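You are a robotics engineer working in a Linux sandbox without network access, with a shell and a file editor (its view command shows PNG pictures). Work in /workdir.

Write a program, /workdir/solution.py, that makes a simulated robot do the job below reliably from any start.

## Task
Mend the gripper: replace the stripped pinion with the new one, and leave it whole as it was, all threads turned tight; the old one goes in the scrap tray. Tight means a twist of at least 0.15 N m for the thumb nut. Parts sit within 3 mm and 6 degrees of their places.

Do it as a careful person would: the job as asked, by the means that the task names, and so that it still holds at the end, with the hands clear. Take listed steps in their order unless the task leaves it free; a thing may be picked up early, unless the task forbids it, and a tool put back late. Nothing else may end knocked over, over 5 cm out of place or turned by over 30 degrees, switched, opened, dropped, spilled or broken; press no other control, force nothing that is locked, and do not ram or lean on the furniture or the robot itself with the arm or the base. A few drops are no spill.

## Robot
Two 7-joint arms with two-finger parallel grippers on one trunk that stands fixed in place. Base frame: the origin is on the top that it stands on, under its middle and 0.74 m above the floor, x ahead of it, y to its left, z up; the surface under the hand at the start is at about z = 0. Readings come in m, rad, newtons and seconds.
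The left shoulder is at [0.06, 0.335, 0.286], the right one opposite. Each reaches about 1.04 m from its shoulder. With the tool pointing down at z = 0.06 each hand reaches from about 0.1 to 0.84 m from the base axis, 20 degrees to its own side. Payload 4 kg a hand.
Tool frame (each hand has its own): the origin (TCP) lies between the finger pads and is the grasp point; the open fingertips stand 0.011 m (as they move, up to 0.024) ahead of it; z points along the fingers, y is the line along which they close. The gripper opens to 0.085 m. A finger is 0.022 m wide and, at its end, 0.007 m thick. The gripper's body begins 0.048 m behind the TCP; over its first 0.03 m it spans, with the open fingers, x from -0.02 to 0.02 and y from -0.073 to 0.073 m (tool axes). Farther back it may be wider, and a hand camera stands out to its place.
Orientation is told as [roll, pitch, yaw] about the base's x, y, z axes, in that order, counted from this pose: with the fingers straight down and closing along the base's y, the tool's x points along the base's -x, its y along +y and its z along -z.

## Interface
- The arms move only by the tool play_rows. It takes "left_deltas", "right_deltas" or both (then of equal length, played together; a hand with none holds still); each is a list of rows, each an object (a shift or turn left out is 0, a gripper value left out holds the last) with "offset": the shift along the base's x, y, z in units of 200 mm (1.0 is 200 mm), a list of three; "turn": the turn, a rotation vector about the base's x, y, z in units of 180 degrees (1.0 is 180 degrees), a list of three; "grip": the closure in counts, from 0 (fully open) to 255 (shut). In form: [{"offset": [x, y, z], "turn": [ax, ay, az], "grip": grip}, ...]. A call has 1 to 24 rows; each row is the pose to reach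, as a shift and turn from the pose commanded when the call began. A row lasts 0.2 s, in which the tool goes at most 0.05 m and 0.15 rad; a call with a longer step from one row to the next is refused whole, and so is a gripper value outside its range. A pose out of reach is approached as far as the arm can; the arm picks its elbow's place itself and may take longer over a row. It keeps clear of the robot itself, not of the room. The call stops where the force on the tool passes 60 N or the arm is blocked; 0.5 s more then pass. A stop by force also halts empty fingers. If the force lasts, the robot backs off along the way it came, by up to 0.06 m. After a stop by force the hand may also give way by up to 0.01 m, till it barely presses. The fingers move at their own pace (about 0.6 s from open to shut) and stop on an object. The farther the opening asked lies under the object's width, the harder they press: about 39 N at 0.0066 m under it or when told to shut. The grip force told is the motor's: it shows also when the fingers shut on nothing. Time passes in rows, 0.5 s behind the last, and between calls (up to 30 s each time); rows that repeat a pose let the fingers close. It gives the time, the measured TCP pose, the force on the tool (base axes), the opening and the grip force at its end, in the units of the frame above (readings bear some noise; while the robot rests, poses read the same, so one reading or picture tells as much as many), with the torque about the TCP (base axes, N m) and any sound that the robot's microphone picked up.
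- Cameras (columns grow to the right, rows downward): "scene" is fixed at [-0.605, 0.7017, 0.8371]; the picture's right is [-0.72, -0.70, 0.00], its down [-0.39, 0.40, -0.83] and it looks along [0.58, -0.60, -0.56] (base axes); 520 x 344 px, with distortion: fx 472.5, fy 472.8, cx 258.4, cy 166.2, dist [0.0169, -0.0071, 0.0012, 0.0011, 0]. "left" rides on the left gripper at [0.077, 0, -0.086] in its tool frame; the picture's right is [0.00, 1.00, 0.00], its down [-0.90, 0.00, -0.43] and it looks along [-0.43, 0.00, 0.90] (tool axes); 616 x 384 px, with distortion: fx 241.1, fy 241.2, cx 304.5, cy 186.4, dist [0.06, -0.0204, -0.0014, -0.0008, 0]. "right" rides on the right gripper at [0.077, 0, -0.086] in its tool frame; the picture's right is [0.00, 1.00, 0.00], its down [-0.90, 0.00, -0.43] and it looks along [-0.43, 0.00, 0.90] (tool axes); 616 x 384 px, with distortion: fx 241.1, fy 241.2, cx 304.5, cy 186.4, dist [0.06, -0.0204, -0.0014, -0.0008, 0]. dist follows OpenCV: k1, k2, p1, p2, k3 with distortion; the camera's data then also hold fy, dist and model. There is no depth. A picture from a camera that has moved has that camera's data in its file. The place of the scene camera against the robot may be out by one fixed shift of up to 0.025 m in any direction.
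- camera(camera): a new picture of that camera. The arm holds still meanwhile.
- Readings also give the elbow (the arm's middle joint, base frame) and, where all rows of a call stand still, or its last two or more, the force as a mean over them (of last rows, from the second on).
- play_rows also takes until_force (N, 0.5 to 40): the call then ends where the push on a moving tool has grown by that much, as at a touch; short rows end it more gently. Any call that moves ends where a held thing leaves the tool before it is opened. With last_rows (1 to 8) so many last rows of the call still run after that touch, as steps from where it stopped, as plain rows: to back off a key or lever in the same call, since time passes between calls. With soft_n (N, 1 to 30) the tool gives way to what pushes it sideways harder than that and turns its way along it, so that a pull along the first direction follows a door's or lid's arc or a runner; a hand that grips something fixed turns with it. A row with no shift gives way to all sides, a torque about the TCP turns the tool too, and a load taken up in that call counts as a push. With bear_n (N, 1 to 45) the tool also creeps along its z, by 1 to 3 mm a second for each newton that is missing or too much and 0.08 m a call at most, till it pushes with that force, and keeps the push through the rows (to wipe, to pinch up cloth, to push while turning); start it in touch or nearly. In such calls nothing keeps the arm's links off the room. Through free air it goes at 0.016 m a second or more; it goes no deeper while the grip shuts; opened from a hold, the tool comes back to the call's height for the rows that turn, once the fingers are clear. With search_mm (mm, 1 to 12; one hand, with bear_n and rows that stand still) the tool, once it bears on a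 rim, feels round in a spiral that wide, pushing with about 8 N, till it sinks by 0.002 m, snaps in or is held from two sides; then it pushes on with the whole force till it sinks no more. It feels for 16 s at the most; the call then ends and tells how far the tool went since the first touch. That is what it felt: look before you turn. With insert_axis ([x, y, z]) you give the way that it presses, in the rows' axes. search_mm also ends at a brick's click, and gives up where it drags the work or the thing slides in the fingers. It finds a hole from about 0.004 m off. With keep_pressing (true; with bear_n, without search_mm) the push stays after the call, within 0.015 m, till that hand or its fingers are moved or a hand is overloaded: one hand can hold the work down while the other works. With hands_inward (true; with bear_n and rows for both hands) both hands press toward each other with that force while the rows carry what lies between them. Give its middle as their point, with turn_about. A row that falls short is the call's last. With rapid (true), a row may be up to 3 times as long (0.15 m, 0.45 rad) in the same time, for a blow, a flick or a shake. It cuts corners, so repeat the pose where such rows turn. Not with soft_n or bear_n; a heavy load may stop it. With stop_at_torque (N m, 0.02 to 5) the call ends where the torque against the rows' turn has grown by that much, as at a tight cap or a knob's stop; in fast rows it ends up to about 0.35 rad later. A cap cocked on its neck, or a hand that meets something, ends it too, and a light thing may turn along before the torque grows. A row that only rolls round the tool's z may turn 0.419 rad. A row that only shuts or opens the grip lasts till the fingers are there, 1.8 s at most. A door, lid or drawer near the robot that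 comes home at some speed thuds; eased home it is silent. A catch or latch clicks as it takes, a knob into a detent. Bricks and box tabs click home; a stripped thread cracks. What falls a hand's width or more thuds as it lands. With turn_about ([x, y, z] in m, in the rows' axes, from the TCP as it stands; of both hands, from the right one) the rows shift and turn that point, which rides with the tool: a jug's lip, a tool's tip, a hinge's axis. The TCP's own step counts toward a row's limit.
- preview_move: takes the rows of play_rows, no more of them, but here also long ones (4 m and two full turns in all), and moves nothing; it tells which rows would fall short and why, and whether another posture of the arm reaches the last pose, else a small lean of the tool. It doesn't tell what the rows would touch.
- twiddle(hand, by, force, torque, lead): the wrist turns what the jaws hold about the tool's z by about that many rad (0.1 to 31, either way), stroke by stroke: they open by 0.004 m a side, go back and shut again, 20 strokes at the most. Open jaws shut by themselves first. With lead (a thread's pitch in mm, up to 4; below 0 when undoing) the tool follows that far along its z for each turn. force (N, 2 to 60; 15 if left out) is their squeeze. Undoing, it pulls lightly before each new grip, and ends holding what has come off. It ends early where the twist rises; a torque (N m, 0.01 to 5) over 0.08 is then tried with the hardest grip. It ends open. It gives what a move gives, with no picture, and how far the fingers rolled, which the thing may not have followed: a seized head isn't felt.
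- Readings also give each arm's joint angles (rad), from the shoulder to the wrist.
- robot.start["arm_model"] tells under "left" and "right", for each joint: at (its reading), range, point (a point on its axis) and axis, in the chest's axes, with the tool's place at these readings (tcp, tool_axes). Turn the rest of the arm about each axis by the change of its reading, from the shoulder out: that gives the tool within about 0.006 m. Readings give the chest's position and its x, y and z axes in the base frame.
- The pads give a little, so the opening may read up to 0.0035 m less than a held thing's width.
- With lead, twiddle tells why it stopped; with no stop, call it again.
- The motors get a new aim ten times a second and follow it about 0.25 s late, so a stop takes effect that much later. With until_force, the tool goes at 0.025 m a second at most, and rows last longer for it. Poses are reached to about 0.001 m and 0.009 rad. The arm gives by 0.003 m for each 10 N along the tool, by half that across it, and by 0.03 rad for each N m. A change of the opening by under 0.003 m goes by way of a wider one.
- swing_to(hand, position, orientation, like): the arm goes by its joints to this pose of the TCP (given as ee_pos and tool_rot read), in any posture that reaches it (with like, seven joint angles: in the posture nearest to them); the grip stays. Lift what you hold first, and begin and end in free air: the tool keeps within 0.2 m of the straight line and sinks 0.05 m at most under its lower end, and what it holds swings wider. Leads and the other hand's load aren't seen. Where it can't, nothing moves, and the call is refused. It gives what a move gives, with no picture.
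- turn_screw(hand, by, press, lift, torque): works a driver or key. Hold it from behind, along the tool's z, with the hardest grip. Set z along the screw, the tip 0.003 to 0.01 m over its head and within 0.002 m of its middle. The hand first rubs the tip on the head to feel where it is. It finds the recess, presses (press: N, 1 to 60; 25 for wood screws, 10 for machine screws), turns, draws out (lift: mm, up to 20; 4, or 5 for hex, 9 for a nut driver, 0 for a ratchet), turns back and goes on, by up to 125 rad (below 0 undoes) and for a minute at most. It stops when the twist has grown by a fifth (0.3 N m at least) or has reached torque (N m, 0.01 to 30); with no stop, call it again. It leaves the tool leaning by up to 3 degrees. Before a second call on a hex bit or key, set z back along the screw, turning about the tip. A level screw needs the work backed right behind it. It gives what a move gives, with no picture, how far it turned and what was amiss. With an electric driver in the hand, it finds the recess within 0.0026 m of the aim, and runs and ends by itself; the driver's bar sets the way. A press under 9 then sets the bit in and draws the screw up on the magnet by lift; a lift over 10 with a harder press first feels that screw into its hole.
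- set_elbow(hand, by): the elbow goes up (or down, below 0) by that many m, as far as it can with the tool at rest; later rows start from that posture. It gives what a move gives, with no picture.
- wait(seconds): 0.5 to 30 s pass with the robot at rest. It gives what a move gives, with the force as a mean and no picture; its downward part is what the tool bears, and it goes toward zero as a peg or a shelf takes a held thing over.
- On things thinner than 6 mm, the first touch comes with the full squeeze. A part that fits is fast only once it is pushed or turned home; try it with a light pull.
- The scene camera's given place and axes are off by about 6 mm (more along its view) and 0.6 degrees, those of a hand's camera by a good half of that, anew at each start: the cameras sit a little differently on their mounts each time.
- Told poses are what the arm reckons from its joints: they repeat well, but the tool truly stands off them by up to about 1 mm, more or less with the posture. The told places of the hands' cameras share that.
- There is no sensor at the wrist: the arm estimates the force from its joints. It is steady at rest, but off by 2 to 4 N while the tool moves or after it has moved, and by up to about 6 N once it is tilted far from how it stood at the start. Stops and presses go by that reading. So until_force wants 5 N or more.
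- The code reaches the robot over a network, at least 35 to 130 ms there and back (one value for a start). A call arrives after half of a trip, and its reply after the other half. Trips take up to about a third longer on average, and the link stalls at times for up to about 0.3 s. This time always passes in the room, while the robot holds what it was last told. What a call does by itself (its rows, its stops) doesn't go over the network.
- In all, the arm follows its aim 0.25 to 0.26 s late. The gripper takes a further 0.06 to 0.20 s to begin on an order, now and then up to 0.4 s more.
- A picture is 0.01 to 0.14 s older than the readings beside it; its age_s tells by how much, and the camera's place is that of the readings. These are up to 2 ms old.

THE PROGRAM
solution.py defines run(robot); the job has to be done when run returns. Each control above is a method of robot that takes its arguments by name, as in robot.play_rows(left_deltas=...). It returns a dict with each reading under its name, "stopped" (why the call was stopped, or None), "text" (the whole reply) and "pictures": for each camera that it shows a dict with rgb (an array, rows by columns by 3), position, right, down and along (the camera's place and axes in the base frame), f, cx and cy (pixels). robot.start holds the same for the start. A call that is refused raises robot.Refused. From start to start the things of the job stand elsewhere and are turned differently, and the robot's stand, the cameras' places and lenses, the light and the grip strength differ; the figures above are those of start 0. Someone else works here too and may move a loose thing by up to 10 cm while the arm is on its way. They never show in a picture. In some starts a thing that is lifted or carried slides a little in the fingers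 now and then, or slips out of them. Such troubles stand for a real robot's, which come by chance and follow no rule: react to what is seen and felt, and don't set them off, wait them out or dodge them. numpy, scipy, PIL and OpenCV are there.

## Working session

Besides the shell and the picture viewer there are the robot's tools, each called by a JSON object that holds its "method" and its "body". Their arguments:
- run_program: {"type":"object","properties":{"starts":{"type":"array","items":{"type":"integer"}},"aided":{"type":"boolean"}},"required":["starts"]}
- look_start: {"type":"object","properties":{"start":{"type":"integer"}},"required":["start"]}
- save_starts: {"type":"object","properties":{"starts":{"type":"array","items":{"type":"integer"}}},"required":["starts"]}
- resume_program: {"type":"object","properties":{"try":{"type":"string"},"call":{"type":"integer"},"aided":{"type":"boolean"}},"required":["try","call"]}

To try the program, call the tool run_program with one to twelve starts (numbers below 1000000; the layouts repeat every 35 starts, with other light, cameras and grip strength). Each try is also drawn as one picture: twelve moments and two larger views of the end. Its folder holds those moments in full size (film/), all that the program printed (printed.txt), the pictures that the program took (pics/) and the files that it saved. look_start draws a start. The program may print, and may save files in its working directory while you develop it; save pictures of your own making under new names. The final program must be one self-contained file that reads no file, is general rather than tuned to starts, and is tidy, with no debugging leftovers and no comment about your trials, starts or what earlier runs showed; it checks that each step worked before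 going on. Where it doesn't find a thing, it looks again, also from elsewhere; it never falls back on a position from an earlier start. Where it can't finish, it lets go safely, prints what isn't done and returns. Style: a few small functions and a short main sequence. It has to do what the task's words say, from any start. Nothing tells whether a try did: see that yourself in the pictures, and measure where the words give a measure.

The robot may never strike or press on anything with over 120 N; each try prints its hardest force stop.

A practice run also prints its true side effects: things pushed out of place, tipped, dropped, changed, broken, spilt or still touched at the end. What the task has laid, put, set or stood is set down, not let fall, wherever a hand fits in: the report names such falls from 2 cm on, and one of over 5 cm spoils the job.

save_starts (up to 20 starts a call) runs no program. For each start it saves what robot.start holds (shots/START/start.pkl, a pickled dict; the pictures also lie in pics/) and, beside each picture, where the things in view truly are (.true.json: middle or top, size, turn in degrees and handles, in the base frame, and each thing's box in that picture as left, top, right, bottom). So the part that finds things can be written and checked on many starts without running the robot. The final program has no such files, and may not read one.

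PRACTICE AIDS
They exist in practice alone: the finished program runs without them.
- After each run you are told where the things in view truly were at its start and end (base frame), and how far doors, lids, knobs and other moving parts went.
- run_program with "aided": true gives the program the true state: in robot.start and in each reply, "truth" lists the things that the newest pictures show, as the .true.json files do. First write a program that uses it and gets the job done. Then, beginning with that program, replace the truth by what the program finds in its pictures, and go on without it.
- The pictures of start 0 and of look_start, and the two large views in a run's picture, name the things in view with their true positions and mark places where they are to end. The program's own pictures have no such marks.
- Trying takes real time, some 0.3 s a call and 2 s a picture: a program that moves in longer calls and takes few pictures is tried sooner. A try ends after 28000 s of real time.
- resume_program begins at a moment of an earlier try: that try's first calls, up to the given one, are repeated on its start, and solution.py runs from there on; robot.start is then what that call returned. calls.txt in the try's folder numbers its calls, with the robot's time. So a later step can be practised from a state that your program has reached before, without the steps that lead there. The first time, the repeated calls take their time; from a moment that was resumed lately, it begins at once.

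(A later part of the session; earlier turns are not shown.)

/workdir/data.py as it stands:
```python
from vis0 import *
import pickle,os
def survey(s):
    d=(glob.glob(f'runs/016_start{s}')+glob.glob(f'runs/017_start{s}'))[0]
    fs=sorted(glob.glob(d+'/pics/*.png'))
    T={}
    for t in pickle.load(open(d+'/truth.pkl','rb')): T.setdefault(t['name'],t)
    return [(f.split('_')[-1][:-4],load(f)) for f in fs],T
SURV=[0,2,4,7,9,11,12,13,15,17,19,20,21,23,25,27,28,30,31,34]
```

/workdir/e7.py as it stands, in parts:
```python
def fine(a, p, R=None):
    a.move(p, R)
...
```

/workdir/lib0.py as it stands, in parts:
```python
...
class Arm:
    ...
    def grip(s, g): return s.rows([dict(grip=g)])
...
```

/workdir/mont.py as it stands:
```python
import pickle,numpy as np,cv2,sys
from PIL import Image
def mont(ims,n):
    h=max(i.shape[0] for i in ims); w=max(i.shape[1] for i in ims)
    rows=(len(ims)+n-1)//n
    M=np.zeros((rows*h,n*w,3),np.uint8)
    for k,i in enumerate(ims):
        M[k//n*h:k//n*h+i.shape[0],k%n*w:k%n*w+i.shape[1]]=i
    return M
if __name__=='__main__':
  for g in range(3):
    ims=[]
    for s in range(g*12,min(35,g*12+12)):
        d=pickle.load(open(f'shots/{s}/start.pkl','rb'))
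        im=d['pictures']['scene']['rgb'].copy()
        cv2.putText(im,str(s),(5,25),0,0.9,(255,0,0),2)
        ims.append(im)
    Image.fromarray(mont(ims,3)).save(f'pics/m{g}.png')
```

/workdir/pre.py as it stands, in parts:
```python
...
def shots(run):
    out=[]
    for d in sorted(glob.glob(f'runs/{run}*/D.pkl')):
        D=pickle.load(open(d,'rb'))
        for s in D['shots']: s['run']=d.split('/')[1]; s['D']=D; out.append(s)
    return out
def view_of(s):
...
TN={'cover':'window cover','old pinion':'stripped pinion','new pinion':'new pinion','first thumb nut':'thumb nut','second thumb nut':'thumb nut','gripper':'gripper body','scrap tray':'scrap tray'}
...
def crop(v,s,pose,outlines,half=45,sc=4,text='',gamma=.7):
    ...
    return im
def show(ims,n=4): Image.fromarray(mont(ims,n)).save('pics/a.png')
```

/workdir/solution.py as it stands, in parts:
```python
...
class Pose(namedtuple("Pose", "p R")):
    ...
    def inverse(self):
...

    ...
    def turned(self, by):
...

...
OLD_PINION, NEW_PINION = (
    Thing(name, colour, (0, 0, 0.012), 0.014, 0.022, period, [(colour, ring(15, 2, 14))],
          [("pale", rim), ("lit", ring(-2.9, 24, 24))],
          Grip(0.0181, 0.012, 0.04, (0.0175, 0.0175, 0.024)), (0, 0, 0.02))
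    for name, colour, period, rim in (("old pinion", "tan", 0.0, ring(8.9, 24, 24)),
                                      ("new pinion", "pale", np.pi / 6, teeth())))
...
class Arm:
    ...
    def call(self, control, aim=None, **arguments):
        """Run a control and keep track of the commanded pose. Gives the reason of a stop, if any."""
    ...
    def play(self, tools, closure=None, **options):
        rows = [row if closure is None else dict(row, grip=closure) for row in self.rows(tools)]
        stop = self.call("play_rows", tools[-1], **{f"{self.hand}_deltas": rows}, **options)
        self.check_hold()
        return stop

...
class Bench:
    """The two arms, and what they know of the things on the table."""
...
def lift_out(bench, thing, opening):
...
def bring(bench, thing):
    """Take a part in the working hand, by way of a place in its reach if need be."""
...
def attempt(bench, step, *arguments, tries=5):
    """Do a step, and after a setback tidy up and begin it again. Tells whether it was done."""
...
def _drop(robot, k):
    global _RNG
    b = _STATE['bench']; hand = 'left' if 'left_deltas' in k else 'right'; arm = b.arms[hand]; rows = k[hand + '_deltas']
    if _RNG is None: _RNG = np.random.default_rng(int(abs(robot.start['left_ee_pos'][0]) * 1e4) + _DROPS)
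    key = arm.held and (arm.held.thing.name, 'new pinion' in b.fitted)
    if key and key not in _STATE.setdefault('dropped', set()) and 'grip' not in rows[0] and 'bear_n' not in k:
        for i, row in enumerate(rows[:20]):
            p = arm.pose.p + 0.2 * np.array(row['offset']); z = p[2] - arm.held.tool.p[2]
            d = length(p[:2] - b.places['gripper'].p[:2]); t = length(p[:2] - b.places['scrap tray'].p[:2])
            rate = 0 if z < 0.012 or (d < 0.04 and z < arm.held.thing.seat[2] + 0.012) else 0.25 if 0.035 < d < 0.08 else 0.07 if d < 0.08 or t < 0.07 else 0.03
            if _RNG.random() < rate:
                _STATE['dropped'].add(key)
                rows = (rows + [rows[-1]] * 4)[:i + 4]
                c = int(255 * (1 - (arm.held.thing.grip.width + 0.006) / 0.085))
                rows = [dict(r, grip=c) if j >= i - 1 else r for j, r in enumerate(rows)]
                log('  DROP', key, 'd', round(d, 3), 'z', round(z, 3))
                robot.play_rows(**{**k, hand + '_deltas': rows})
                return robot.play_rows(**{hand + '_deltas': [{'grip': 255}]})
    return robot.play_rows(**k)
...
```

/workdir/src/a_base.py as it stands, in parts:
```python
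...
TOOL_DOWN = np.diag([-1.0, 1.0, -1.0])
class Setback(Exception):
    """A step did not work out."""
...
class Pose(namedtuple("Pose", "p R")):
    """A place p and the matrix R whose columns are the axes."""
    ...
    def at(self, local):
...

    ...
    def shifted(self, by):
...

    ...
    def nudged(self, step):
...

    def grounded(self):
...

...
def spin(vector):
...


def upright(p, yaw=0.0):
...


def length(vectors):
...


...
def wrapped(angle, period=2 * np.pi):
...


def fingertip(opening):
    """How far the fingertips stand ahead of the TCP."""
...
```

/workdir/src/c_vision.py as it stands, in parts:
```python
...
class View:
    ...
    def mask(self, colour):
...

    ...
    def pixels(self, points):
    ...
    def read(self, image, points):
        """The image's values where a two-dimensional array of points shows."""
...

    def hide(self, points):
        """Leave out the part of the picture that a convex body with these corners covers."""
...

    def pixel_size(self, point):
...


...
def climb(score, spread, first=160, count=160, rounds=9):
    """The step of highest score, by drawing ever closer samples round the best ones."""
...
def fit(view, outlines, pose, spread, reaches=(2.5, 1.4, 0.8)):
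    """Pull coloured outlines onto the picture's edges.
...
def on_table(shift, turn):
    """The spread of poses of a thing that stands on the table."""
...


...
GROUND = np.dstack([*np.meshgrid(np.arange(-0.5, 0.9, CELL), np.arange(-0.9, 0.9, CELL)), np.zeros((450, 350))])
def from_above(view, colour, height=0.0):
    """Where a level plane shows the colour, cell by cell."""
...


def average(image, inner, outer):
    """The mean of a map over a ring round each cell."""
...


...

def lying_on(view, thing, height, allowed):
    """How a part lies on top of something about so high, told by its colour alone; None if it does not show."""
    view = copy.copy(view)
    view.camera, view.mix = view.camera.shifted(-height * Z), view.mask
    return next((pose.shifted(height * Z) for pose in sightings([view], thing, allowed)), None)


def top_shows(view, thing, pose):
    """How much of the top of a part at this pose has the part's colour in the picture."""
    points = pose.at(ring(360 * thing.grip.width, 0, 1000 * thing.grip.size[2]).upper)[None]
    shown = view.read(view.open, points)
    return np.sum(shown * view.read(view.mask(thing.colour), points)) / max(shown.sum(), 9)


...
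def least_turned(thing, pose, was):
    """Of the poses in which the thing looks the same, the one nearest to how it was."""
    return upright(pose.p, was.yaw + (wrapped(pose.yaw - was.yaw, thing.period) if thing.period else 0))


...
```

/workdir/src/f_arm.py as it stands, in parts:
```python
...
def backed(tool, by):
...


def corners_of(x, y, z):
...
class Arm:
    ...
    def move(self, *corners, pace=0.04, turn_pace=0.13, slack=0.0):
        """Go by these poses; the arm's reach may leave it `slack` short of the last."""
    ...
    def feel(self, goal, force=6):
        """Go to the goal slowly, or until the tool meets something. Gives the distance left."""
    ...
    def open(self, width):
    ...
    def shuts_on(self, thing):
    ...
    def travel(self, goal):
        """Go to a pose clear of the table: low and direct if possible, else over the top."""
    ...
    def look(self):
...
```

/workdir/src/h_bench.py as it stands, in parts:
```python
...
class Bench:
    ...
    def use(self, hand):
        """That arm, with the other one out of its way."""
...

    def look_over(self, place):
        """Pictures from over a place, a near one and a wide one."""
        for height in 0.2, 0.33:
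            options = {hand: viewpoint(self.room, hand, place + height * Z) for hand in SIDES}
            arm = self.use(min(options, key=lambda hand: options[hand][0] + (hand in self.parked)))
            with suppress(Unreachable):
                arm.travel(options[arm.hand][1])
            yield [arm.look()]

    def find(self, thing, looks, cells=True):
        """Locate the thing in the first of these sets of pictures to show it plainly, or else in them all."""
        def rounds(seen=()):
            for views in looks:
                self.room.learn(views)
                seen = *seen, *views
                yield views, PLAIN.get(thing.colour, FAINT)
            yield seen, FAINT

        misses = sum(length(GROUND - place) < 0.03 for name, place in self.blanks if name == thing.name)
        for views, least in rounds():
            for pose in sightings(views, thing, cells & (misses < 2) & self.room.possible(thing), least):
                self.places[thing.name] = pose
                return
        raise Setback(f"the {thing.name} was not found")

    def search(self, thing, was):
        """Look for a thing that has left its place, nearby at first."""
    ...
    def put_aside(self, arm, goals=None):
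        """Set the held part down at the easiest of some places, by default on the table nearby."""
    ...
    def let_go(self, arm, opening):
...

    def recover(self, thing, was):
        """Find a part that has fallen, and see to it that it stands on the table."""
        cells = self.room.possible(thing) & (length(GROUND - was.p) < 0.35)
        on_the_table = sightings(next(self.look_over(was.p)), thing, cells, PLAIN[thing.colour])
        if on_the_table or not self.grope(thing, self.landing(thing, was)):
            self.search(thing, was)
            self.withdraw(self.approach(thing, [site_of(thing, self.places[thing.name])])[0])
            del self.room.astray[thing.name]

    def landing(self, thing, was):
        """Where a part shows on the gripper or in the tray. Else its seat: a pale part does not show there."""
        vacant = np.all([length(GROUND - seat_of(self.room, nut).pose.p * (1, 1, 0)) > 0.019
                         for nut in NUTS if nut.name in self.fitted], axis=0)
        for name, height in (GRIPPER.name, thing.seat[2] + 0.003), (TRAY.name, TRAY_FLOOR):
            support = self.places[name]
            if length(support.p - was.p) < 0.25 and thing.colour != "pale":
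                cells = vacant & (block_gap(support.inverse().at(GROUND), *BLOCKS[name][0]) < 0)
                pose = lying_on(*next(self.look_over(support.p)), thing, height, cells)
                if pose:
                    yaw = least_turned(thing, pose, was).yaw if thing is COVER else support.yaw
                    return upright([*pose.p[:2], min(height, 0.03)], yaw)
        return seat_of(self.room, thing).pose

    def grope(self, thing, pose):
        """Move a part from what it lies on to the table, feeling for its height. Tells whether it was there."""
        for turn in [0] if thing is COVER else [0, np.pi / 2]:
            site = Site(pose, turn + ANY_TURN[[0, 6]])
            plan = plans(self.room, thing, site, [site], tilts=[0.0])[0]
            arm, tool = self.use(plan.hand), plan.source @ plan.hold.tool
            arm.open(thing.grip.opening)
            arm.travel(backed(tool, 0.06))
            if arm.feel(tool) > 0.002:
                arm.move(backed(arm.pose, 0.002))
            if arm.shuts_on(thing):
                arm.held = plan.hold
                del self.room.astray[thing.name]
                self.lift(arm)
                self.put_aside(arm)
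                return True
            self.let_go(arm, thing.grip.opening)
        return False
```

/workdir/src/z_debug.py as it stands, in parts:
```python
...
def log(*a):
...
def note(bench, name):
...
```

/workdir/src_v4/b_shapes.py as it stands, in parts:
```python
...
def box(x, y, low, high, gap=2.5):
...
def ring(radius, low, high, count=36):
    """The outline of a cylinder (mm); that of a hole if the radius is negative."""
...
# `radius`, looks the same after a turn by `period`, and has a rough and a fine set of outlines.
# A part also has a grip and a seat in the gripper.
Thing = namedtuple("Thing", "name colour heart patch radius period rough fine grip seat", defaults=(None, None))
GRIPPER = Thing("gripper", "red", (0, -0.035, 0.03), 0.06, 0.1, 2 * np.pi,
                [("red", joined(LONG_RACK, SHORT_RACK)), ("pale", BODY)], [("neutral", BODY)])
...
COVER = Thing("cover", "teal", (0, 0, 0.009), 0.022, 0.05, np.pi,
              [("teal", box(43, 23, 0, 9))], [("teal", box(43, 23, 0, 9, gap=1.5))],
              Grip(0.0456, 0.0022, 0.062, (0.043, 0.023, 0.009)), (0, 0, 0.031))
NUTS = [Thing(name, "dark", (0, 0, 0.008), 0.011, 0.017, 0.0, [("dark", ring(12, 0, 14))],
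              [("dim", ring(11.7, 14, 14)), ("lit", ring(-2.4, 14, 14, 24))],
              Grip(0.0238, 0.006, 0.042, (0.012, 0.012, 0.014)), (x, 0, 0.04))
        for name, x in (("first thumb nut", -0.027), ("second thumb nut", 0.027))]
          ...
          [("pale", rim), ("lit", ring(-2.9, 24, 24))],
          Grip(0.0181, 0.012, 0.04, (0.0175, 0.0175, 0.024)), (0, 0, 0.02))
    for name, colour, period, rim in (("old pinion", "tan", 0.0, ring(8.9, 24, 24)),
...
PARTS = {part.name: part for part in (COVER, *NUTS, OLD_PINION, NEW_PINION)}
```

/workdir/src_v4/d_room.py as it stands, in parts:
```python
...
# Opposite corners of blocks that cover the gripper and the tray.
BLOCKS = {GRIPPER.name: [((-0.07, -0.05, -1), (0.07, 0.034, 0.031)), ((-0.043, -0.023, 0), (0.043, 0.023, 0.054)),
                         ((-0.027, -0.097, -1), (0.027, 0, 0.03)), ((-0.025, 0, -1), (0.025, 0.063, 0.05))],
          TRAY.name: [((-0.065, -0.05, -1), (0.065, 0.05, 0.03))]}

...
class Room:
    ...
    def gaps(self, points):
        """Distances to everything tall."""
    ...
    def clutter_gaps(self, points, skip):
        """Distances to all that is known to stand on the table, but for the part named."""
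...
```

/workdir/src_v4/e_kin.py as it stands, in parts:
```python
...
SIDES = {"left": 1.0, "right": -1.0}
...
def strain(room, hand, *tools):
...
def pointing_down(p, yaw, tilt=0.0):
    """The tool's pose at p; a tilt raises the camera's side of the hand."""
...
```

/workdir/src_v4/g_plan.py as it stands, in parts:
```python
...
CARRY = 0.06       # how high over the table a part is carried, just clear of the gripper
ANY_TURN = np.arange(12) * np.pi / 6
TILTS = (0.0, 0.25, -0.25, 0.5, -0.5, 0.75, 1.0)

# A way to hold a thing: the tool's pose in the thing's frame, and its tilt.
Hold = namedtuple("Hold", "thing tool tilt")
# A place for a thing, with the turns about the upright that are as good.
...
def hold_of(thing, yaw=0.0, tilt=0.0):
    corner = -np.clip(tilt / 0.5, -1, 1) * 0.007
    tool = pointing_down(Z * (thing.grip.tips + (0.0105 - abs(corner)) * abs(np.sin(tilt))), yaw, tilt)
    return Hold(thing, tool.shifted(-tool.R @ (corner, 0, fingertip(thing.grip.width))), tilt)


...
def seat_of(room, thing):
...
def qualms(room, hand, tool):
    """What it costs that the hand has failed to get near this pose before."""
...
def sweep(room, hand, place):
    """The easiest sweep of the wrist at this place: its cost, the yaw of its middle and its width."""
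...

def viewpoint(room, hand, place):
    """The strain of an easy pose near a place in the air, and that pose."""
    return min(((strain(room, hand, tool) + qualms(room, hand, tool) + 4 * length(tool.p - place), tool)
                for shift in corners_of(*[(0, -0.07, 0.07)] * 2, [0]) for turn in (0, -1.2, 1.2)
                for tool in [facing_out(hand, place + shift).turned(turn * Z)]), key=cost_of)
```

```bash
cd /workdir && cat > t.py <<'EOF'
from pre import *
S=shots('034_start22')
s=[x for x in S if x['n']==237][0]
for t in s['truth']:
    if 'cover' in t['name'] or 'thumb' in t['name'] or 'pinion' in t['name']: print(t)
ims=[]
for n in 229-1,237,240:
    c=[x for x in S if x['n']==n]
    if not c: continue
    v=view_of(c[0]); ims.append(crop(v,c[0],upright((.13,-.147,.03)),[],half=80,sc=3))
    cc=np.clip(v.pixels(np.array((.13,-.147,.04))),(80,80),(536,304)).round().astype(int)
    pal=np.array([(40,80,200),(255,255,255),(255,0,0),(0,255,200),(255,255,0),(180,120,40),(0,0,0)],np.uint8)
    ims.append(cv2.resize(pal[v.labels][cc[1]-80:cc[1]+80,cc[0]-80:cc[0]+80],None,fx=3,fy=3,interpolation=0))
show(ims,4)
EOF
python3 t.py; cat d.py | head -30; nproc
```

```text
{'name': 'new pinion', 'centre': [0.279, -0.244, 0.012], 'size': [0.035, 0.035, 0.024], 'yaw': 178.0, 'tilt': 0, 'foot_top_z': [0.0, 0.024]}
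{'name': 'window cover', 'centre': [0.137, -0.149, 0.047], 'size': [0.086, 0.046, 0.009], 'yaw': -98.0, 'tilt': 39, 'foot_top_z': [0.029, 0.065]}
{'name': 'thumb nut', 'centre': [0.204, -0.036, 0.007], 'size': [0.024, 0.024, 0.014], 'yaw': 142.0, 'tilt': 0, 'foot_top_z': [0.0, 0.014]}
{'name': 'thumb nut', 'centre': [0.204, -0.228, 0.007], 'size': [0.024, 0.024, 0.014], 'yaw': 174.0, 'tilt': 0, 'foot_top_z': [0.0, 0.014]}
{'name': 'stripped pinion', 'centre': [0.127, -0.147, 0.032], 'size': [0.035, 0.035, 0.024], 'yaw': -98.0, 'tilt': 0, 'foot_top_z': [0.02, 0.044]}
import re,sys,glob,numpy as np
from pre import TN
for f in sorted(glob.glob(f'runs/{sys.argv[1]}*/log.txt')):
    L=open(f).read().split('\n'); print(f)
    for i,l in enumerate(L):
        if 'DROP' in l:
            name=TN[re.search(r"\('([^']*)'",l).group(1)][:8]
            pic=next(x for x in L[i:] if ' pic ' in x)
            g=re.search(r'gripper (\[[^]]*\]) y(-?\d+)',pic)
            out=[]
            for a,y,t in re.findall(name+r'(\[[^]]*\]) y(-?\d+)(?: T(\S+))?',pic):
                p=np.array(eval(a))
                if g:
                    b=np.array(eval(g.group(1))); an=np.radians(int(g.group(2))); d=p-b
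                    p=np.array([d[0]*np.cos(an)+d[1]*np.sin(an),-d[0]*np.sin(an)+d[1]*np.cos(an)+.0065,p[2]])
                out.append(f'{(p*1000).round()} T{t}')
            nxt=[x[5:60] for x in L[i:] if '====' in x][1:3]
            print('  ',re.search(r'#\d+',L[i+1]).group(0),l.strip(),out,'->',nxt[:1])
2
```

View /workdir/pics/a.png

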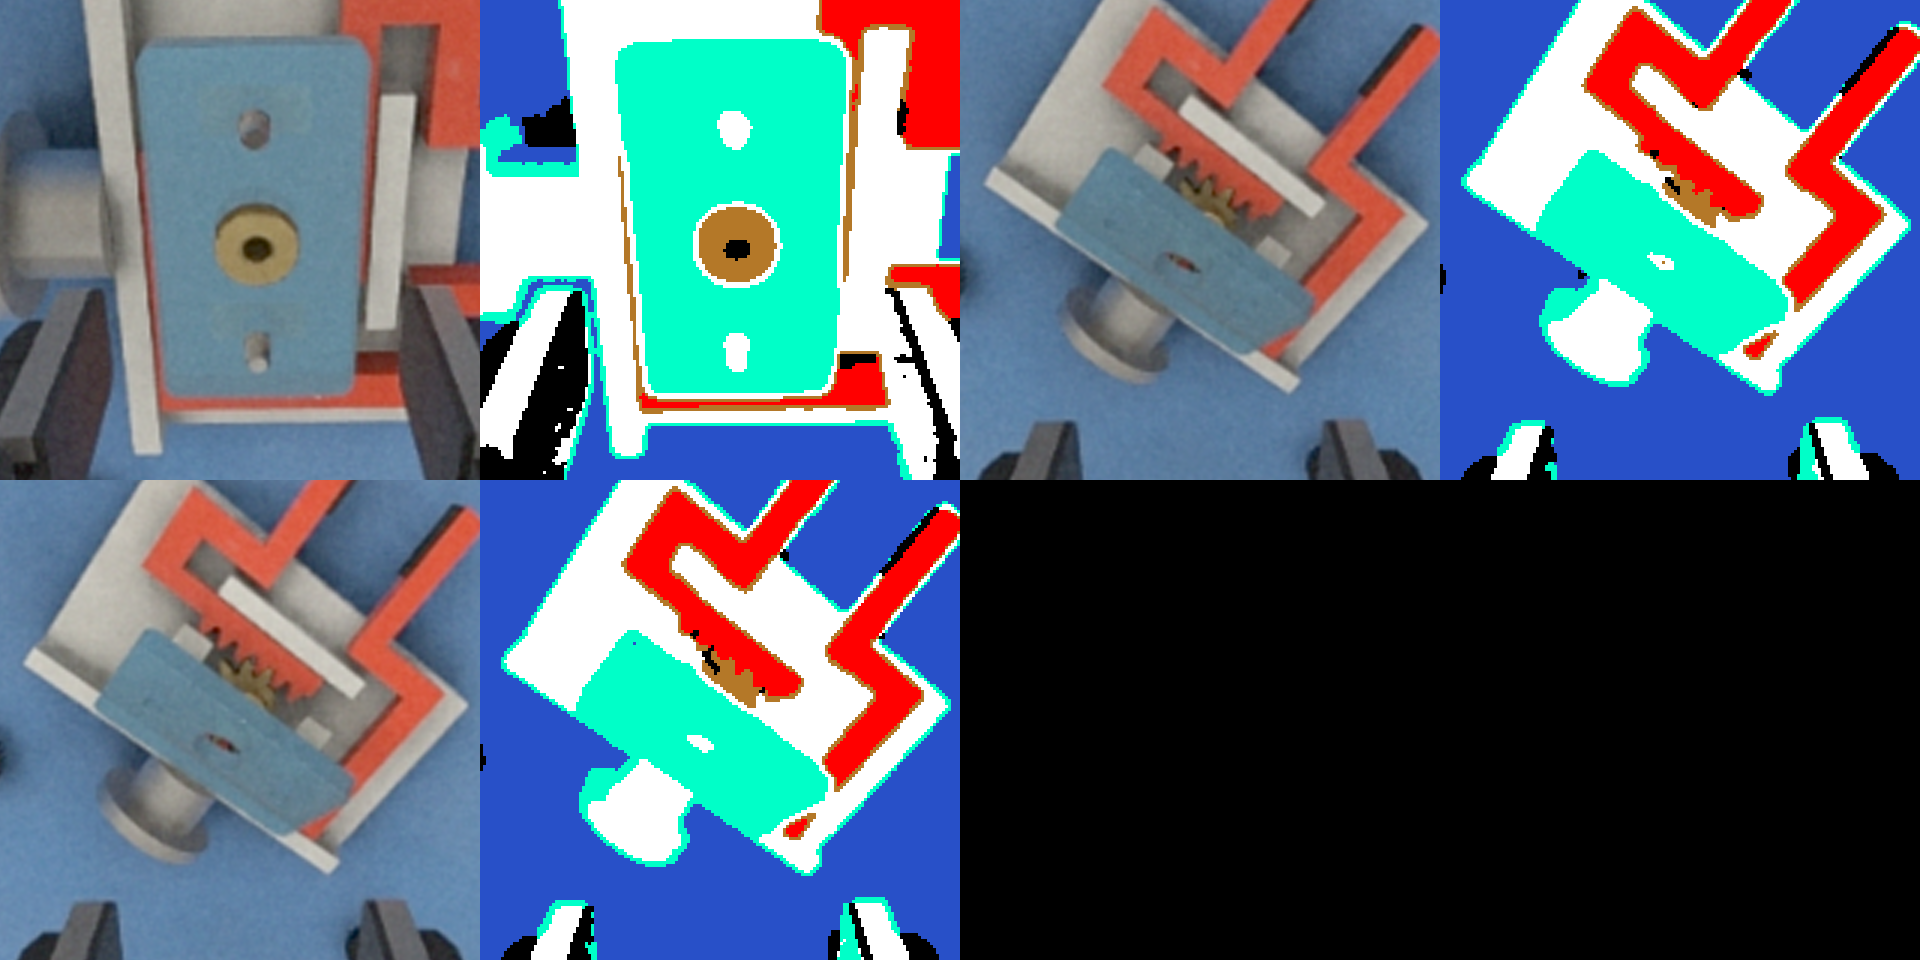

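```bash
cd /workdir && cat > t.py <<'EOF'
import re,glob,numpy as np
from pre import TN
tot=0
for f in sorted(glob.glob('runs/*/log.txt')):
    L=open(f).read().split('\n')
    if any('DROP' in l for l in L): continue
    tot+=any('look at the work' in l for l in L)
    for i,l in enumerate(L):
        m=re.search(r'SETBACK the (.*) slipped',l)
        if m:
            name=TN[m.group(1)][:8]
            step=[x for x in L[:i] if '====' in x and 'SETB' not in x][-1][5:35]
            mv=[re.search(r'#\d+ t\S+ \w+',x).group(0)+re.search(r' p(\[[^]]*\])',x).group(1) for x in L[max(0,i-4):i] if ' p[' in x and ' pic ' not in x][-2:]
            pic=next((x for x in L[i:] if ' pic ' in x and name in x),'')
            g=re.search(r'gripper (\[[^]]*\]) y(-?\d+)',pic); out=[]
            for a,y,t in re.findall(name+r'(\[[^]]*\]) y(-?\d+)(?: T(\S+))?',pic):
                p=np.array(eval(a))
                if g:
                    b=np.array(eval(g.group(1))); an=np.radians(int(g.group(2))); d=p-b
                    q=np.array([d[0]*np.cos(an)+d[1]*np.sin(an),-d[0]*np.sin(an)+d[1]*np.cos(an)+.0065,p[2]])
                out.append(f'{a} dev{(q*1000).round()} T{t}')
            print(f.split('/')[1],step,'|',m.group(1),*mv,'\n      ',out)
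print(tot)
EOF
python3 t.py; for r in 025 026 027 028 030; do python3 d.py $r 2>/dev/null | grep DROP | cut -c1-230; done
```

```text
024_start23 put the old pinion in the scra | old pinion #167 t524.1 play_[0.2468, -0.1733, 0.0556] #168 t526.0 play_[0.2467, -0.1736, 0.0956] 
       ['[0.247, -0.174, 0.032] dev[-0.  1. 32.] T']
025_start6 screw the second thumb nut tig | second thumb nut #426 t1061.3 play_[0.2689, -0.3242, 0.0899] #428 t1062.5 play_[0.2688, -0.3246, 0.0894] 
       ['[0.217, -0.171, 0.047] dev[-27.   0.  47.] T', '[0.269, -0.324, 0.007] dev[118.  70.   7.] T']
029_start23 put the cover back t=568.2 cpu | cover #327 t578.7 play_[0.3483, -0.0351, 0.0832] #329 t580.7 play_[0.2566, -0.1621, 0.0823] 
       ['[0.328, -0.064, 0.005] dev[107. -82.   5.] T']
031_start29 put the cover back t=566.1 cpu | cover #307 t577.8 play_[0.1087, -0.1645, 0.0233] #308 t579.7 play_[0.1086, -0.1645, 0.0834] 
       ['[0.109, -0.164, 0.005] dev[ 104. -130.    5.] T']
034_start22 take off the cover t=468.3 cpu | cover #231 t476.6 play_[0.1265, -0.1479, 0.056] #232 t478.2 play_[0.1268, -0.1478, 0.0824] 
       ['[0.137, -0.149, 0.047] dev[ 1. 10. 47.] T39']
034_start27 fit the new pinion t=511.6 cpu | new pinion #271 t530.0 play_[-0.0428, 0.3082, 0.098] #273 t533.9 play_[-0.021, 0.1737, 0.0973] 
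       ['[-0.02, 0.189, 0.012] dev[209.  42.  12.] T']
49
   #110 DROP ('first thumb nut', False) d 0.079 z 0.06 ['[-106.   -5.    7.] T', '[27. -0. 47.] T'] -> ['take off the second thumb nut t=280.2 cpu=16 fitter=lef']
   #226 DROP ('second thumb nut', False) d 0.027 z 0.054 ['[-106.   -3.    7.] T', '[27. -1. 53.] T'] -> ['take off the cover t=515.8 cpu=18 fitter=left']
   #276 DROP ('old pinion', False) d 0.09 z 0.06 ['[-47.  73.  12.] T108'] -> ['SETBACK swing_to was refused: it found no way there; no']
   #110 DROP ('first thumb nut', False) d 0.063 z 0.06 ['[-72. 103.   7.] T180', '[27.  1. 47.] T'] -> ['SETBACK the first thumb nut could not be made out t=845']
   #110 DROP ('first thumb nut', False) d 0.079 z 0.06 ['[-52.  49.   7.] T180', '[27.  0. 47.] T'] -> ['SETBACK swing_to was refused: it found no way there; no']
   #108 DROP ('first thumb nut', False) d 0.027 z 0.06 ['[-26.   0.  53.] T', '[28.  1. 47.] T'] -> ['take off the second thumb nut t=263.9 cpu=13 fitter=rig']
   #273 DROP ('cover', False) d 0.056 z 0.06 ['[ 18. -22.  43.] T25'] -> ['put the old pinion in the scrap tray t=569.2 cpu=16 fit']
   #311 DROP ('old pinion', False) d 0.262 z 0.019 ['[-261.    5.   16.] T'] -> ['SETBACK the fingers missed the new pinion t=604.6 cpu=2']
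   #368 DROP ('cover', True) d 0.077 z 0.06 ['[ 84. -36.  16.] T35'] -> ['SETBACK the cover could not be made out t=1927.2 cpu=15']
   #111 DROP ('first thumb nut', False) d 0.072 z 0.06 ['[-49. -66.   7.] T180', '[26.  0. 47.] T'] -> ['SETBACK the first thumb nut could not be made out t=137']
   #773 DROP ('second thumb nut', False) d 0.027 z 0.058 ['[-51. -64.   7.] T180', '[26.  0. 53.] T'] -> ['take off the cover t=1643.0 cpu=64 fitter=left']
   #809 DROP ('cover', False) d 0.029 z 0.06 ['[ -5. -23.  43.] T25'] -> ['SETBACK the cover could not be made out t=3060.7 cpu=21']
   #2757 DROP ('old pinion', False) d 0.041 z 0.062 ['[  3. -25.  43.] T5'] -> ['SETBACK swing_to was refused: it found no way there; no']
```

```bash
cd /workdir && cat > t.py <<'EOF'
from pre import *
ims=[]
for run in '025','026','027','028':
  for s in shots(run):
    v=None
    for t in s['truth'] or []:
        if t['name']=='thumb nut' and 'centre' in t and t['centre'][2]<.02 and s['opening']>.03:
            c=np.array(t['centre']); cam=Pose(*s['camera']); d=length(c-cam.p)
            if d<0.23 and (t['tilt']>10 or hash(s['n'])%9==0):
                v=v or view_of(s); px=v.pixels(c)
                if 30<px[0]<586 and 30<px[1]<300 and v.open[int(px[1]),int(px[0])]:
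                    ims.append((t['tilt'],d,crop(v,s,upright(c-.01*Z),[],half=28,sc=4,text=f"{s['run'][:3]} {s['run'][9:]} T{t['tilt']} d{d:.2f}",gamma=.5)))
a=[i for i in ims if i[0]>10]; b=[i for i in ims if i[0]<=10]
print(len(a),len(b))
show([i[2] for i in a[::max(1,len(a)//16)][:16]+b[::max(1,len(b)//16)][:16]],8)
EOF
python3 t.py
```

```text
0 8
```

View /workdir/pics/a.png

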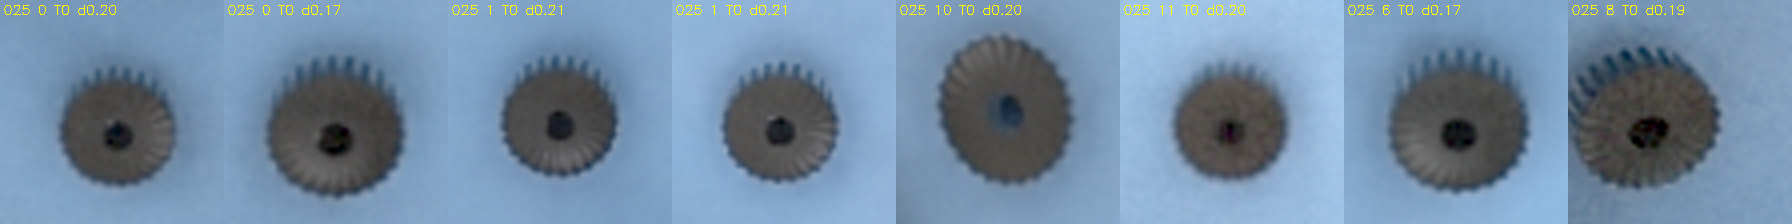

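```bash
cd /workdir && sed -i "s/for run in '025','026','027','028':/for run in '030','029':/; s/hash(s\['n'\])%9==0/hash(s['n'])%3==0/" t.py && python3 t.py
```

```text
38 43
```

View /workdir/pics/a.png

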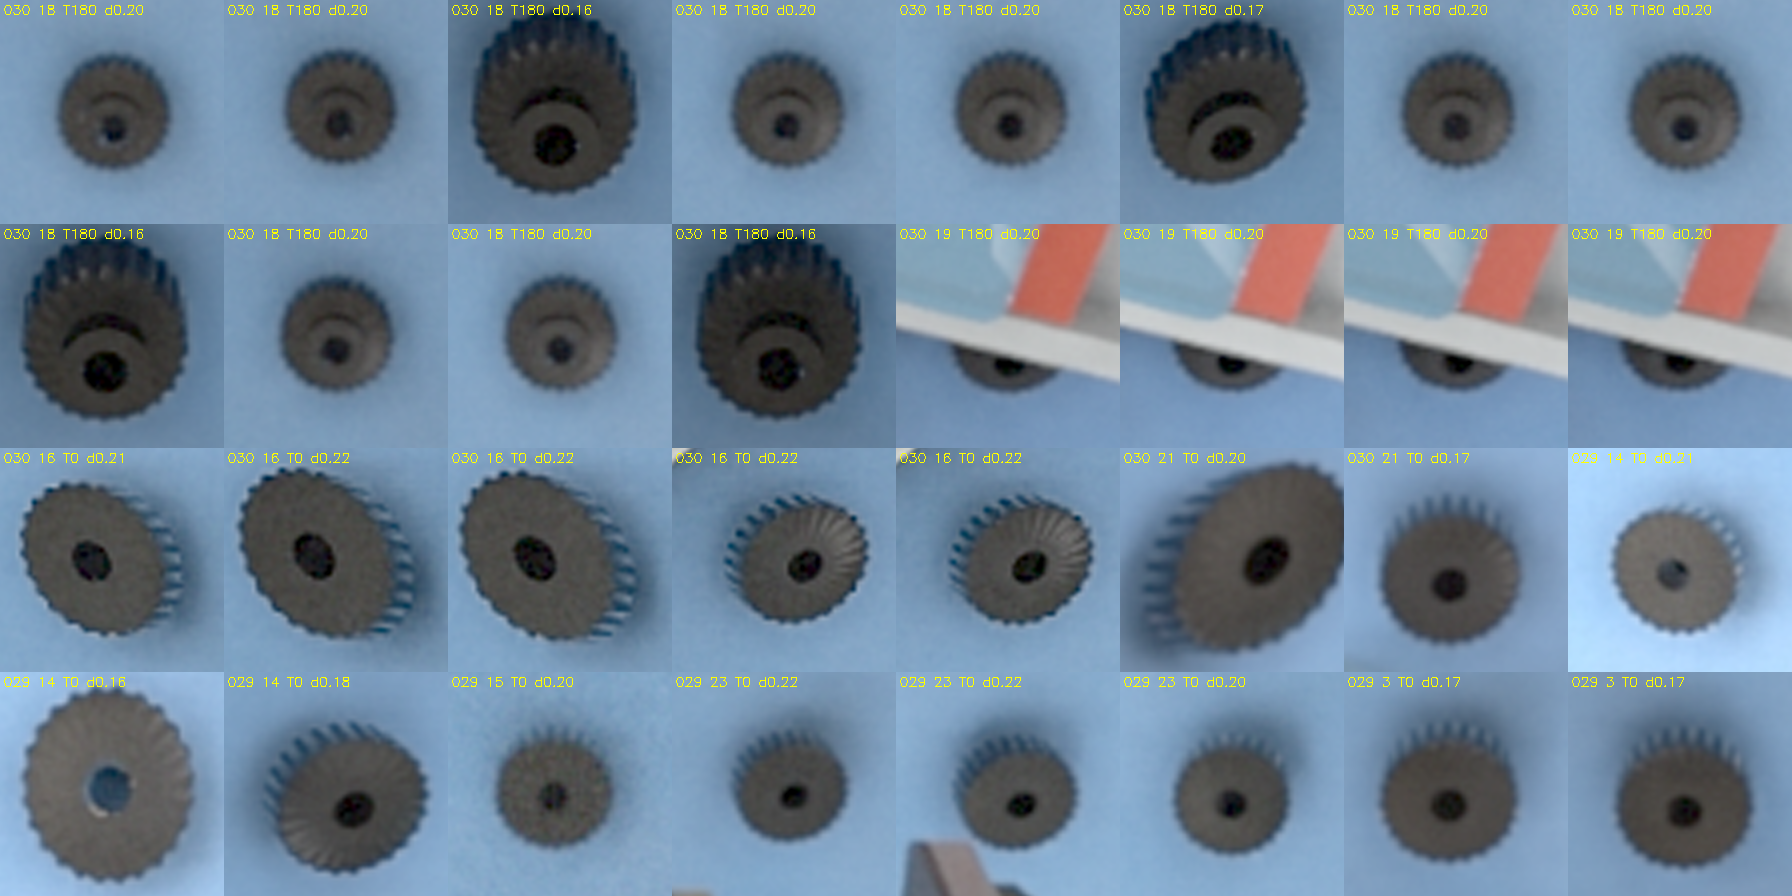

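```bash
cd /workdir && rm -rf src_v4 && cp -r src src_v4 && python3 - <<'EOF'
def sub(path, old, new):
    s = open(path).read(); assert s.count(old) == 1, (path, old, s.count(old)); open(path, 'w').write(s.replace(old, new))
def cut(path, start, end, new=''):
    s = open(path).read(); a = s.index(start); b = s.index(end, a) if end else len(s); open(path, 'w').write(s[:a] + new + s[b:])

sub('src/b_shapes.py', '''# A part also has a grip and a seat in the gripper.
Thing = namedtuple("Thing", "name colour heart patch radius period rough fine grip seat", defaults=(None, None))
''', '''# A part also has a grip, a seat in the gripper, and convex pieces that make up its solid.
Thing = namedtuple("Thing", "name colour heart patch radius period rough fine grip seat solid", defaults=[None] * 3)
''')
sub('src/b_shapes.py', "(0.043, 0.023, 0.009)), (0, 0, 0.031))", "(0.043, 0.023, 0.009)), (0, 0, 0.031), [box(43, 23, 0, 9, gap=6)])")
sub('src/b_shapes.py', "(0.012, 0.012, 0.014)), (x, 0, 0.04))", "(0.012, 0.012, 0.014)), (x, 0, 0.04),\n              [ring(11.5, 4, 14, 16), ring(6, 0, 4, 8)])")
sub('src/b_shapes.py', "(0.0175, 0.0175, 0.024)), (0, 0, 0.02))", "(0.0175, 0.0175, 0.024)), (0, 0, 0.02),\n          [ring(15.5, 0, 10, 16), ring(8.7, 10, 24, 12)])")

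cut('src/c_vision.py', 'def lying_on(', 'def top_shows(')
s = open('src/c_vision.py').read().rstrip('\n') + '''


def triangulate(views, thing, allowed):
    """The point about which the pictures show most of a part's colour, and least farther out."""
    heights = np.arange(0.006, 0.06, 0.004)
    shown = [np.mean([from_above(view, thing.colour, height) for view in views], axis=0) for height in heights]
    heat = [average(image, 0, thing.patch) - average(image, thing.radius, thing.radius + 0.012) for image in shown]
    level, *cell = np.unravel_index(np.argmax(np.array(heat) * allowed), np.shape(heat))
    return GROUND[tuple(cell)] + heights[level] * Z


def overlap(view, thing, place):
    """A function that gives the area common to a part's silhouette and its colour round a place, and their mean area."""
    half = int(1.4 * thing.radius / view.pixel_size(place))
    window, size = np.c_[np.eye(2), half - view.pixels(place).round()], (2 * half, 2 * half)
    shown, patch = (cv2.warpAffine(view.open * image, window, size) for image in (1, view.mask(thing.colour)))

    def areas(middles, turns):
        drawn = np.zeros((len(middles), *size), np.uint8)
        for piece in thing.solid:
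            points = (np.vstack(piece[:2]) - thing.grip.size[2] / 2 * Z) @ turns.transpose(0, 2, 1)
            for canvas, pixels in zip(drawn, view.pixels(middles[:, None] + points) + window[:, 2]):
                cv2.fillConvexPoly(canvas, cv2.convexHull(np.int32(16 * pixels)), 1, shift=4)
        return np.tensordot(drawn, patch), (np.tensordot(drawn, shown) + patch.sum()) / 2
    return areas


def lying(views, thing, allowed):
    """How well the pictures show a part that may lie any way up, and its pose."""
    place = triangulate(views, thing, allowed)
    overlaps = [overlap(view, thing, place) for view in views]

    def settle(start, spread, count):
        def score(steps):
            common, mean = np.sum([o(start.p + steps[:, :3], spin(steps[:, 3:]) @ start.R) for o in overlaps], axis=0)
            return common / (mean + 30)
        step = climb(score, spread * np.repeat([0.008, 0.5], 3), count, count, 7)
        return score(step[None])[0], start.nudged(step)

    starts = [Pose(place, spin(yaw * Z) @ spin(tilt * Y)) for yaw in np.arange(7) * 0.9
              for tilt in ([0.0] if thing is COVER else [0.3, 1.1, 1.9])]
    rough = sorted((settle(start, 1, 64) for start in starts), key=cost_of)[-3:]
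    match, middle = max((settle(start, 0.4, 160) for _, start in rough), key=cost_of)
    return match, middle.shifted(-thing.grip.size[2] / 2 * middle.R[:, 2])


def boss_up(views, nut, pose):
    """Whether a nut that lies flat is upside down: its bore then ends higher than its rim."""
    offsets, slants = [], []
    for view in views:
        rim, _ = fit(view, nut.fine[:1], pose, on_table(0.004, 0))
        bore, _ = fit(view, nut.fine[1:], rim, on_table(0.003, 0))
        ray = rim.at(nut.heart) - view.camera.p
        offsets.extend(bore.p[:2] - rim.p[:2])
        slants.extend(-ray[:2] / ray[2])
    return np.dot(offsets, slants) / np.dot(slants, slants) > 0.002
'''
open('src/c_vision.py', 'w').write(s)

sub('src/d_room.py', '''BLOCKS = {GRIPPER.name: [((-0.07, -0.05, -1), (0.07, 0.034, 0.031)), ((-0.043, -0.023, 0), (0.043, 0.023, 0.054)),
                         ((-0.027, -0.097, -1), (0.027, 0, 0.03)), ((-0.025, 0, -1), (0.025, 0.063, 0.05))],
''', '''BLOCKS = {GRIPPER.name: [((-0.07, -0.05, -1), (0.07, 0.034, 0.031)), ((-0.03, -0.007, 0), (0.03, 0.007, 0.048)),
                         ((-0.027, -0.097, -1), (0.027, 0, 0.03)), ((-0.025, 0.034, -1), (0.025, 0.063, 0.05))],
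''')

sub('src/g_plan.py', '''    return Hold(thing, tool.shifted(-tool.R @ (corner, 0, fingertip(thing.grip.width))), tilt)
''', '''    deeper = 0.008 * max(abs(tilt) - 1, 0)
    return Hold(thing, tool.shifted(-tool.R @ (corner, 0, fingertip(thing.grip.width) - deeper)), tilt)
''')
cut('src/g_plan.py', 'def viewpoint(', None, '''def viewpoints(room, place):
    """Ways to carry a hand's camera round a place in the air: their cost, the hand and three poses."""
    for hand in SIDES:
        for shift in corners_of(*[(0, -0.07, 0.07)] * 2, [0]):
            cost, middle, width = sweep(room, hand, place + shift)
            tools = [pointing_down(place + shift, middle + share * width) for share in (-0.5, 0, 0.5)]
            yield cost + qualms(room, hand, tools[0]) + 6 * length(shift), hand, tools


def snag(room, thing, tool):
    """How deep the fingers, opened round a part, would go into what it lies on or against."""
    inner = thing.grip.width / 2 + 0.004
    points = tool.at(corners_of((-0.011, 0, 0.011), (-inner - 0.007, -inner, inner, inner + 0.007),
                                fingertip(2 * inner) - np.array([0, 0.02])))
    return max(0.003 - np.minimum(room.clutter_gaps(points, thing.name), points[:, 2]).min(), 0)


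def rescue_plan(room, thing, pose):
    """The hand and the hold by which to take a part that lies askew, so that it can be set down more upright."""
    def cost(option):
        tool = pose @ option[1].tool
        lean, remains = np.arccos(np.clip(-tool.R[2, 2], -1, 1)), abs(option[1].tilt - np.clip(option[1].tilt, *LEANS))
        return (strain(room, option[0], tool, backed(tool, 0.06)) + qualms(room, option[0], tool)
                + 200 * snag(room, thing, tool) + 0.4 * lean + remains)

    if thing is not COVER:
        pose = Pose(pose.p, spin(np.arctan2(pose.R[1, 2], pose.R[0, 2]) * Z) @ spin(np.arccos(pose.R[2, 2]) * Y))
    holds = [hold_of(thing, yaw, tilt) for yaw in ANY_TURN[::6 if thing is COVER else 1]
             for tilt in np.linspace(-1.5, 1.5, 13)]
    if thing in NUTS:
        holds += [Hold(thing, OVERTURNED @ hold.tool, wrapped(hold.tilt + np.pi)) for hold in holds]
    hand, hold = min(((hand, hold) for hand in SIDES for hold in holds if (pose @ hold.tool).R[2, 2] < -0.4), key=cost)
    return hand, pose @ hold.tool, hold_of(thing, 0, np.clip(hold.tilt, *LEANS))


''')
sub('src/g_plan.py', '''TILTS = (0.0, 0.25, -0.25, 0.5, -0.5, 0.75, 1.0)
''', '''TILTS = (0.0, 0.25, -0.25, 0.5, -0.5, 0.75, 1.0)
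LEANS = (-0.75, 1.0)      # how far the hand can tilt over the table
OVERTURNED = Pose(0.018 * Z, TOOL_DOWN)        # a nut turned over about the middle of its knurl
''')

cut('src/h_bench.py', '    def look_over(', '    def find(', '''    def look_over(self, place):
        """Pictures from round a place: near ones, then wide ones."""
        for height in 0.15, 0.3:
            _, hand, tools = min(viewpoints(self.room, place + height * Z),
                                 key=lambda way: way[0] + (way[1] in self.parked))
            arm, views = self.use(hand), []
            with suppress(Unreachable):
                for tool in tools:
                    (arm.roll_to if views else arm.travel)(tool)
                    views.append(arm.look())
            yield views or [arm.look()]

''')
cut('src/h_bench.py', '    def recover(', None, '''    def recover(self, thing, was):
        """Find a part that has fallen, and see to it that it stands upright on the table."""
        for _ in range(8):
            pose = self.locate(thing, was.p)
            if pose is None:
                self.search(thing, was)
                pose = self.places.pop(thing.name)
            elif length((pose.p - was.p)[:2]) < 0.05:
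                if pose.R[2, 2] > 0.97 and pose.p[2] < 0.007:
                    self.places[thing.name] = least_turned(thing, pose.grounded(), was)
                    del self.room.astray[thing.name]
                    return
                pose = self.rescue(thing, least_turned(thing, pose, was))
            self.room.astray[thing.name] = was = least_turned(thing, pose.grounded(), was)
        raise Setback(f"the {thing.name} does not come to stand upright")

    def locate(self, thing, place):
        """The pose of a part that lies near a place, any way up; None if it does not show."""
        self.places.pop(thing.name, None)
        allowed = (length(GROUND - place) < 0.25) & (np.minimum.reduce(self.room.gaps(GROUND + 0.015 * Z)) > 0.008)
        for views in self.look_over(place):
            for twin in set(NUTS_NAMES) - {thing.name}:
                pose = seat_of(self.room, PARTS[twin]).pose if twin in self.fitted else self.places.get(twin)
                for view in views if pose and thing in NUTS else ():
                    view.hide(pose.at(np.vstack(ring(15, 0, 20)[:2])))
            match, pose = lying(views, thing, allowed)
            note(None, f"lying {match:.2f} {pose.at((0, 0, thing.grip.size[2] / 2)).round(4)} T{np.degrees(np.arccos(pose.R[2, 2])):.0f}")
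            if match > 0.7:
                if thing in NUTS and abs(pose.R[2, 2]) > 0.85:
                    pose = upright(pose.at(0.009 * Z) - 0.009 * Z)
                    if pose.p[2] < 0.007 and boss_up(views, thing, pose.grounded()):
                        pose = pose.grounded().shifted(-0.004 * Z) @ OVERTURNED
                return pose
        return None

    def rescue(self, thing, pose):
        """Take a part as it lies and set it down on the table, as upright as may be. Gives its new place."""
        hand, tool, hold = rescue_plan(self.room, thing, pose)
        note(None, f"rescue {hand} tilt {hold.tilt} snag {snag(self.room, thing, tool):.4f}")
        arm = self.use(hand)
        arm.open(thing.grip.width + 0.01)
        arm.travel(backed(tool, 0.03).shifted(0.05 * Z))
        arm.move(backed(tool, 0.03))
        if arm.feel(tool) > 0.001:
            arm.move(backed(arm.pose, 0.001))
        if not arm.shuts_on(thing):
            self.room.refused.append((hand, tool))
            self.let_go(arm, thing.grip.width + 0.01)
            return pose
        arm.held = hold
        arm.move(arm.pose.shifted((CARRY + 0.015 - pose.p[2] / 2) * Z), pace=0.008)
        self.put_aside(arm)
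        return self.places[thing.name]
''')
sub('src/h_bench.py', "set(NUTS_NAMES) - {thing.name}", "{nut.name for nut in NUTS} - {thing.name}")
sub('src/c_vision.py', '''    return upright(pose.p, was.yaw + (wrapped(pose.yaw - was.yaw, thing.period) if thing.period else 0))
''', '''    turn = was.yaw - pose.yaw
    return Pose(pose.p, pose.R @ spin((turn - wrapped(turn, thing.period) if thing.period else turn) * Z))
''')
EOF
./build.sh; grep -n "cost_of" src/*.py | head -3; python3 - <<'EOF'
import glob
exec(''.join(open(f).read() for f in sorted(glob.glob('/workdir/src/[a-y]_*.py'))))
# flipped holds: check that the stated tilt matches the geometry
for yaw in 0, 1.0:
  for tilt in -0.75, 0.5:
    h=hold_of(NUTS[0],yaw,tilt); t=OVERTURNED@h.tool
    print(yaw,tilt,wrapped(tilt+np.pi).round(2) if 0 else round(wrapped(tilt+np.pi),2), round(np.arctan2(t.R[2,0],-t.R[2,2]),2), round(np.arctan2(h.tool.R[2,0],-h.tool.R[2,2]),2))
EOF
```

```text
1731 solution.py
src/c_vision.py:245:    rough = sorted((settle(start, 1, 64) for start in starts), key=cost_of)[-3:]
src/c_vision.py:246:    match, middle = max((settle(start, 0.4, 160) for _, start in rough), key=cost_of)
src/e_kin.py:146:    cost, way = min(((strains(room, hand, legs(way, 0.1)).max() + 0.08 * len(way), way) for way in ways), key=cost_of)
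0 -0.75 2.39 2.39 -0.75
0 0.5 -2.64 -2.64 0.5
1.0 -0.75 2.39 2.39 -0.75
1.0 0.5 -2.64 -2.64 0.5
```

```bash
cd /workdir && sed -i 's/hold_of(thing, 0, np.clip(hold.tilt, \*LEANS))/hold_of(thing, heading(hold.tool), np.clip(hold.tilt, *LEANS))/' src/g_plan.py && cat > x5.py <<'EOF'

_CYCLES = {'first thumb nut': 5, 'cover': 4, 'old pinion': 3, 'new pinion': 3}
_locate = Bench.locate
def _locate2(self, thing, place):
    n = len(_SHOTS); p = _locate(self, thing, place)
    _SHOTS[-1]['locate'] = dict(first=n, name=thing.name, place=place, fitted=set(self.fitted), pose=p and tuple(p))
    ts = [t for s in _SHOTS[n:] for t in s['truth'] or [] if t['name'][:5] == {'first': 'thumb', 'secon': 'thumb', 'cover': 'windo', 'old p': 'strip', 'new p': 'new p'}[thing.name[:5]] and 'centre' in t]
    g = self.places['gripper'].inverse()
    log('  LOCATE', thing.name, p and f"{(g.at(p.at((0, 0, thing.grip.size[2] / 2))) * 1000).round()} T{np.degrees(np.arccos(p.R[2, 2])):.0f}", 'TRUE', *{f"{(g.at(t['centre']) * 1000).round()} T{t['tilt']}" for t in ts})
    return p
Bench.locate = _locate2
def _toss(bench, thing, rng):
    arm, seat = bring(bench, thing)
    tool = (seat @ arm.held.tool).shifted((CARRY - thing.seat[2]) * Z)
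    arm.travel(tool)
    a = rng.uniform(0, 7); way = np.array([np.cos(a), np.sin(a), 0]); d = rng.uniform(0, 0.085)
    tool = tool.turned(rng.normal(0, 0.1, 3))
    arm.move(tool.shifted((d - 0.03) * way + 0.004 * Z))
    c = int(255 * (1 - (thing.grip.width + 0.006) / 0.085))
    rows = arm.rows([tool.shifted((d - 0.03 + k * 0.015) * way + 0.004 * Z) for k in range(1, 6)])
    log('  TOSS', thing.name, round(d, 3))
    arm.call('play_rows', **{arm.hand + '_deltas': [dict(r, grip=c) for r in rows]})
    arm.play([arm.pose], closure=255)
def _run(robot):
    bench = Bench(robot); rng = np.random.default_rng(int(abs(robot.start['left_ee_pos'][0]) * 1e4))
    def tosses(thing):
        for k in range(_CYCLES.get(thing.name, 0)):
            note(bench, f'toss {thing.name} {k}')
            try: _toss(bench, thing, rng)
            except Setback as e: log('  setback', e)
            ok = attempt(bench, Bench.tidy, tries=1)
            print(thing.name, k, ok); log('  RESULT', ok)
            if not ok:
                bench.room.astray.clear(); attempt(bench, Bench.tidy, tries=1); return False
        return True
    note(bench, 'survey'); attempt(bench, Bench.survey)
    for nut in NUTS:
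        note(bench, 'unscrew'); attempt(bench, unscrew, nut)
        if nut is NUTS[0]: tosses(nut)
    note(bench, 'cover'); attempt(bench, remove_cover)
    if not tosses(COVER): return
    note(bench, 'old'); attempt(bench, lambda b: b.put_aside(lift_out(b, OLD_PINION, 0.028)))
    tosses(OLD_PINION); tosses(NEW_PINION)
EOF
cat src/[a-z]_*.py x5.py > solution.py; python3 -m pyflakes solution.py
```

```text
python3.13: No module named pyflakes
```

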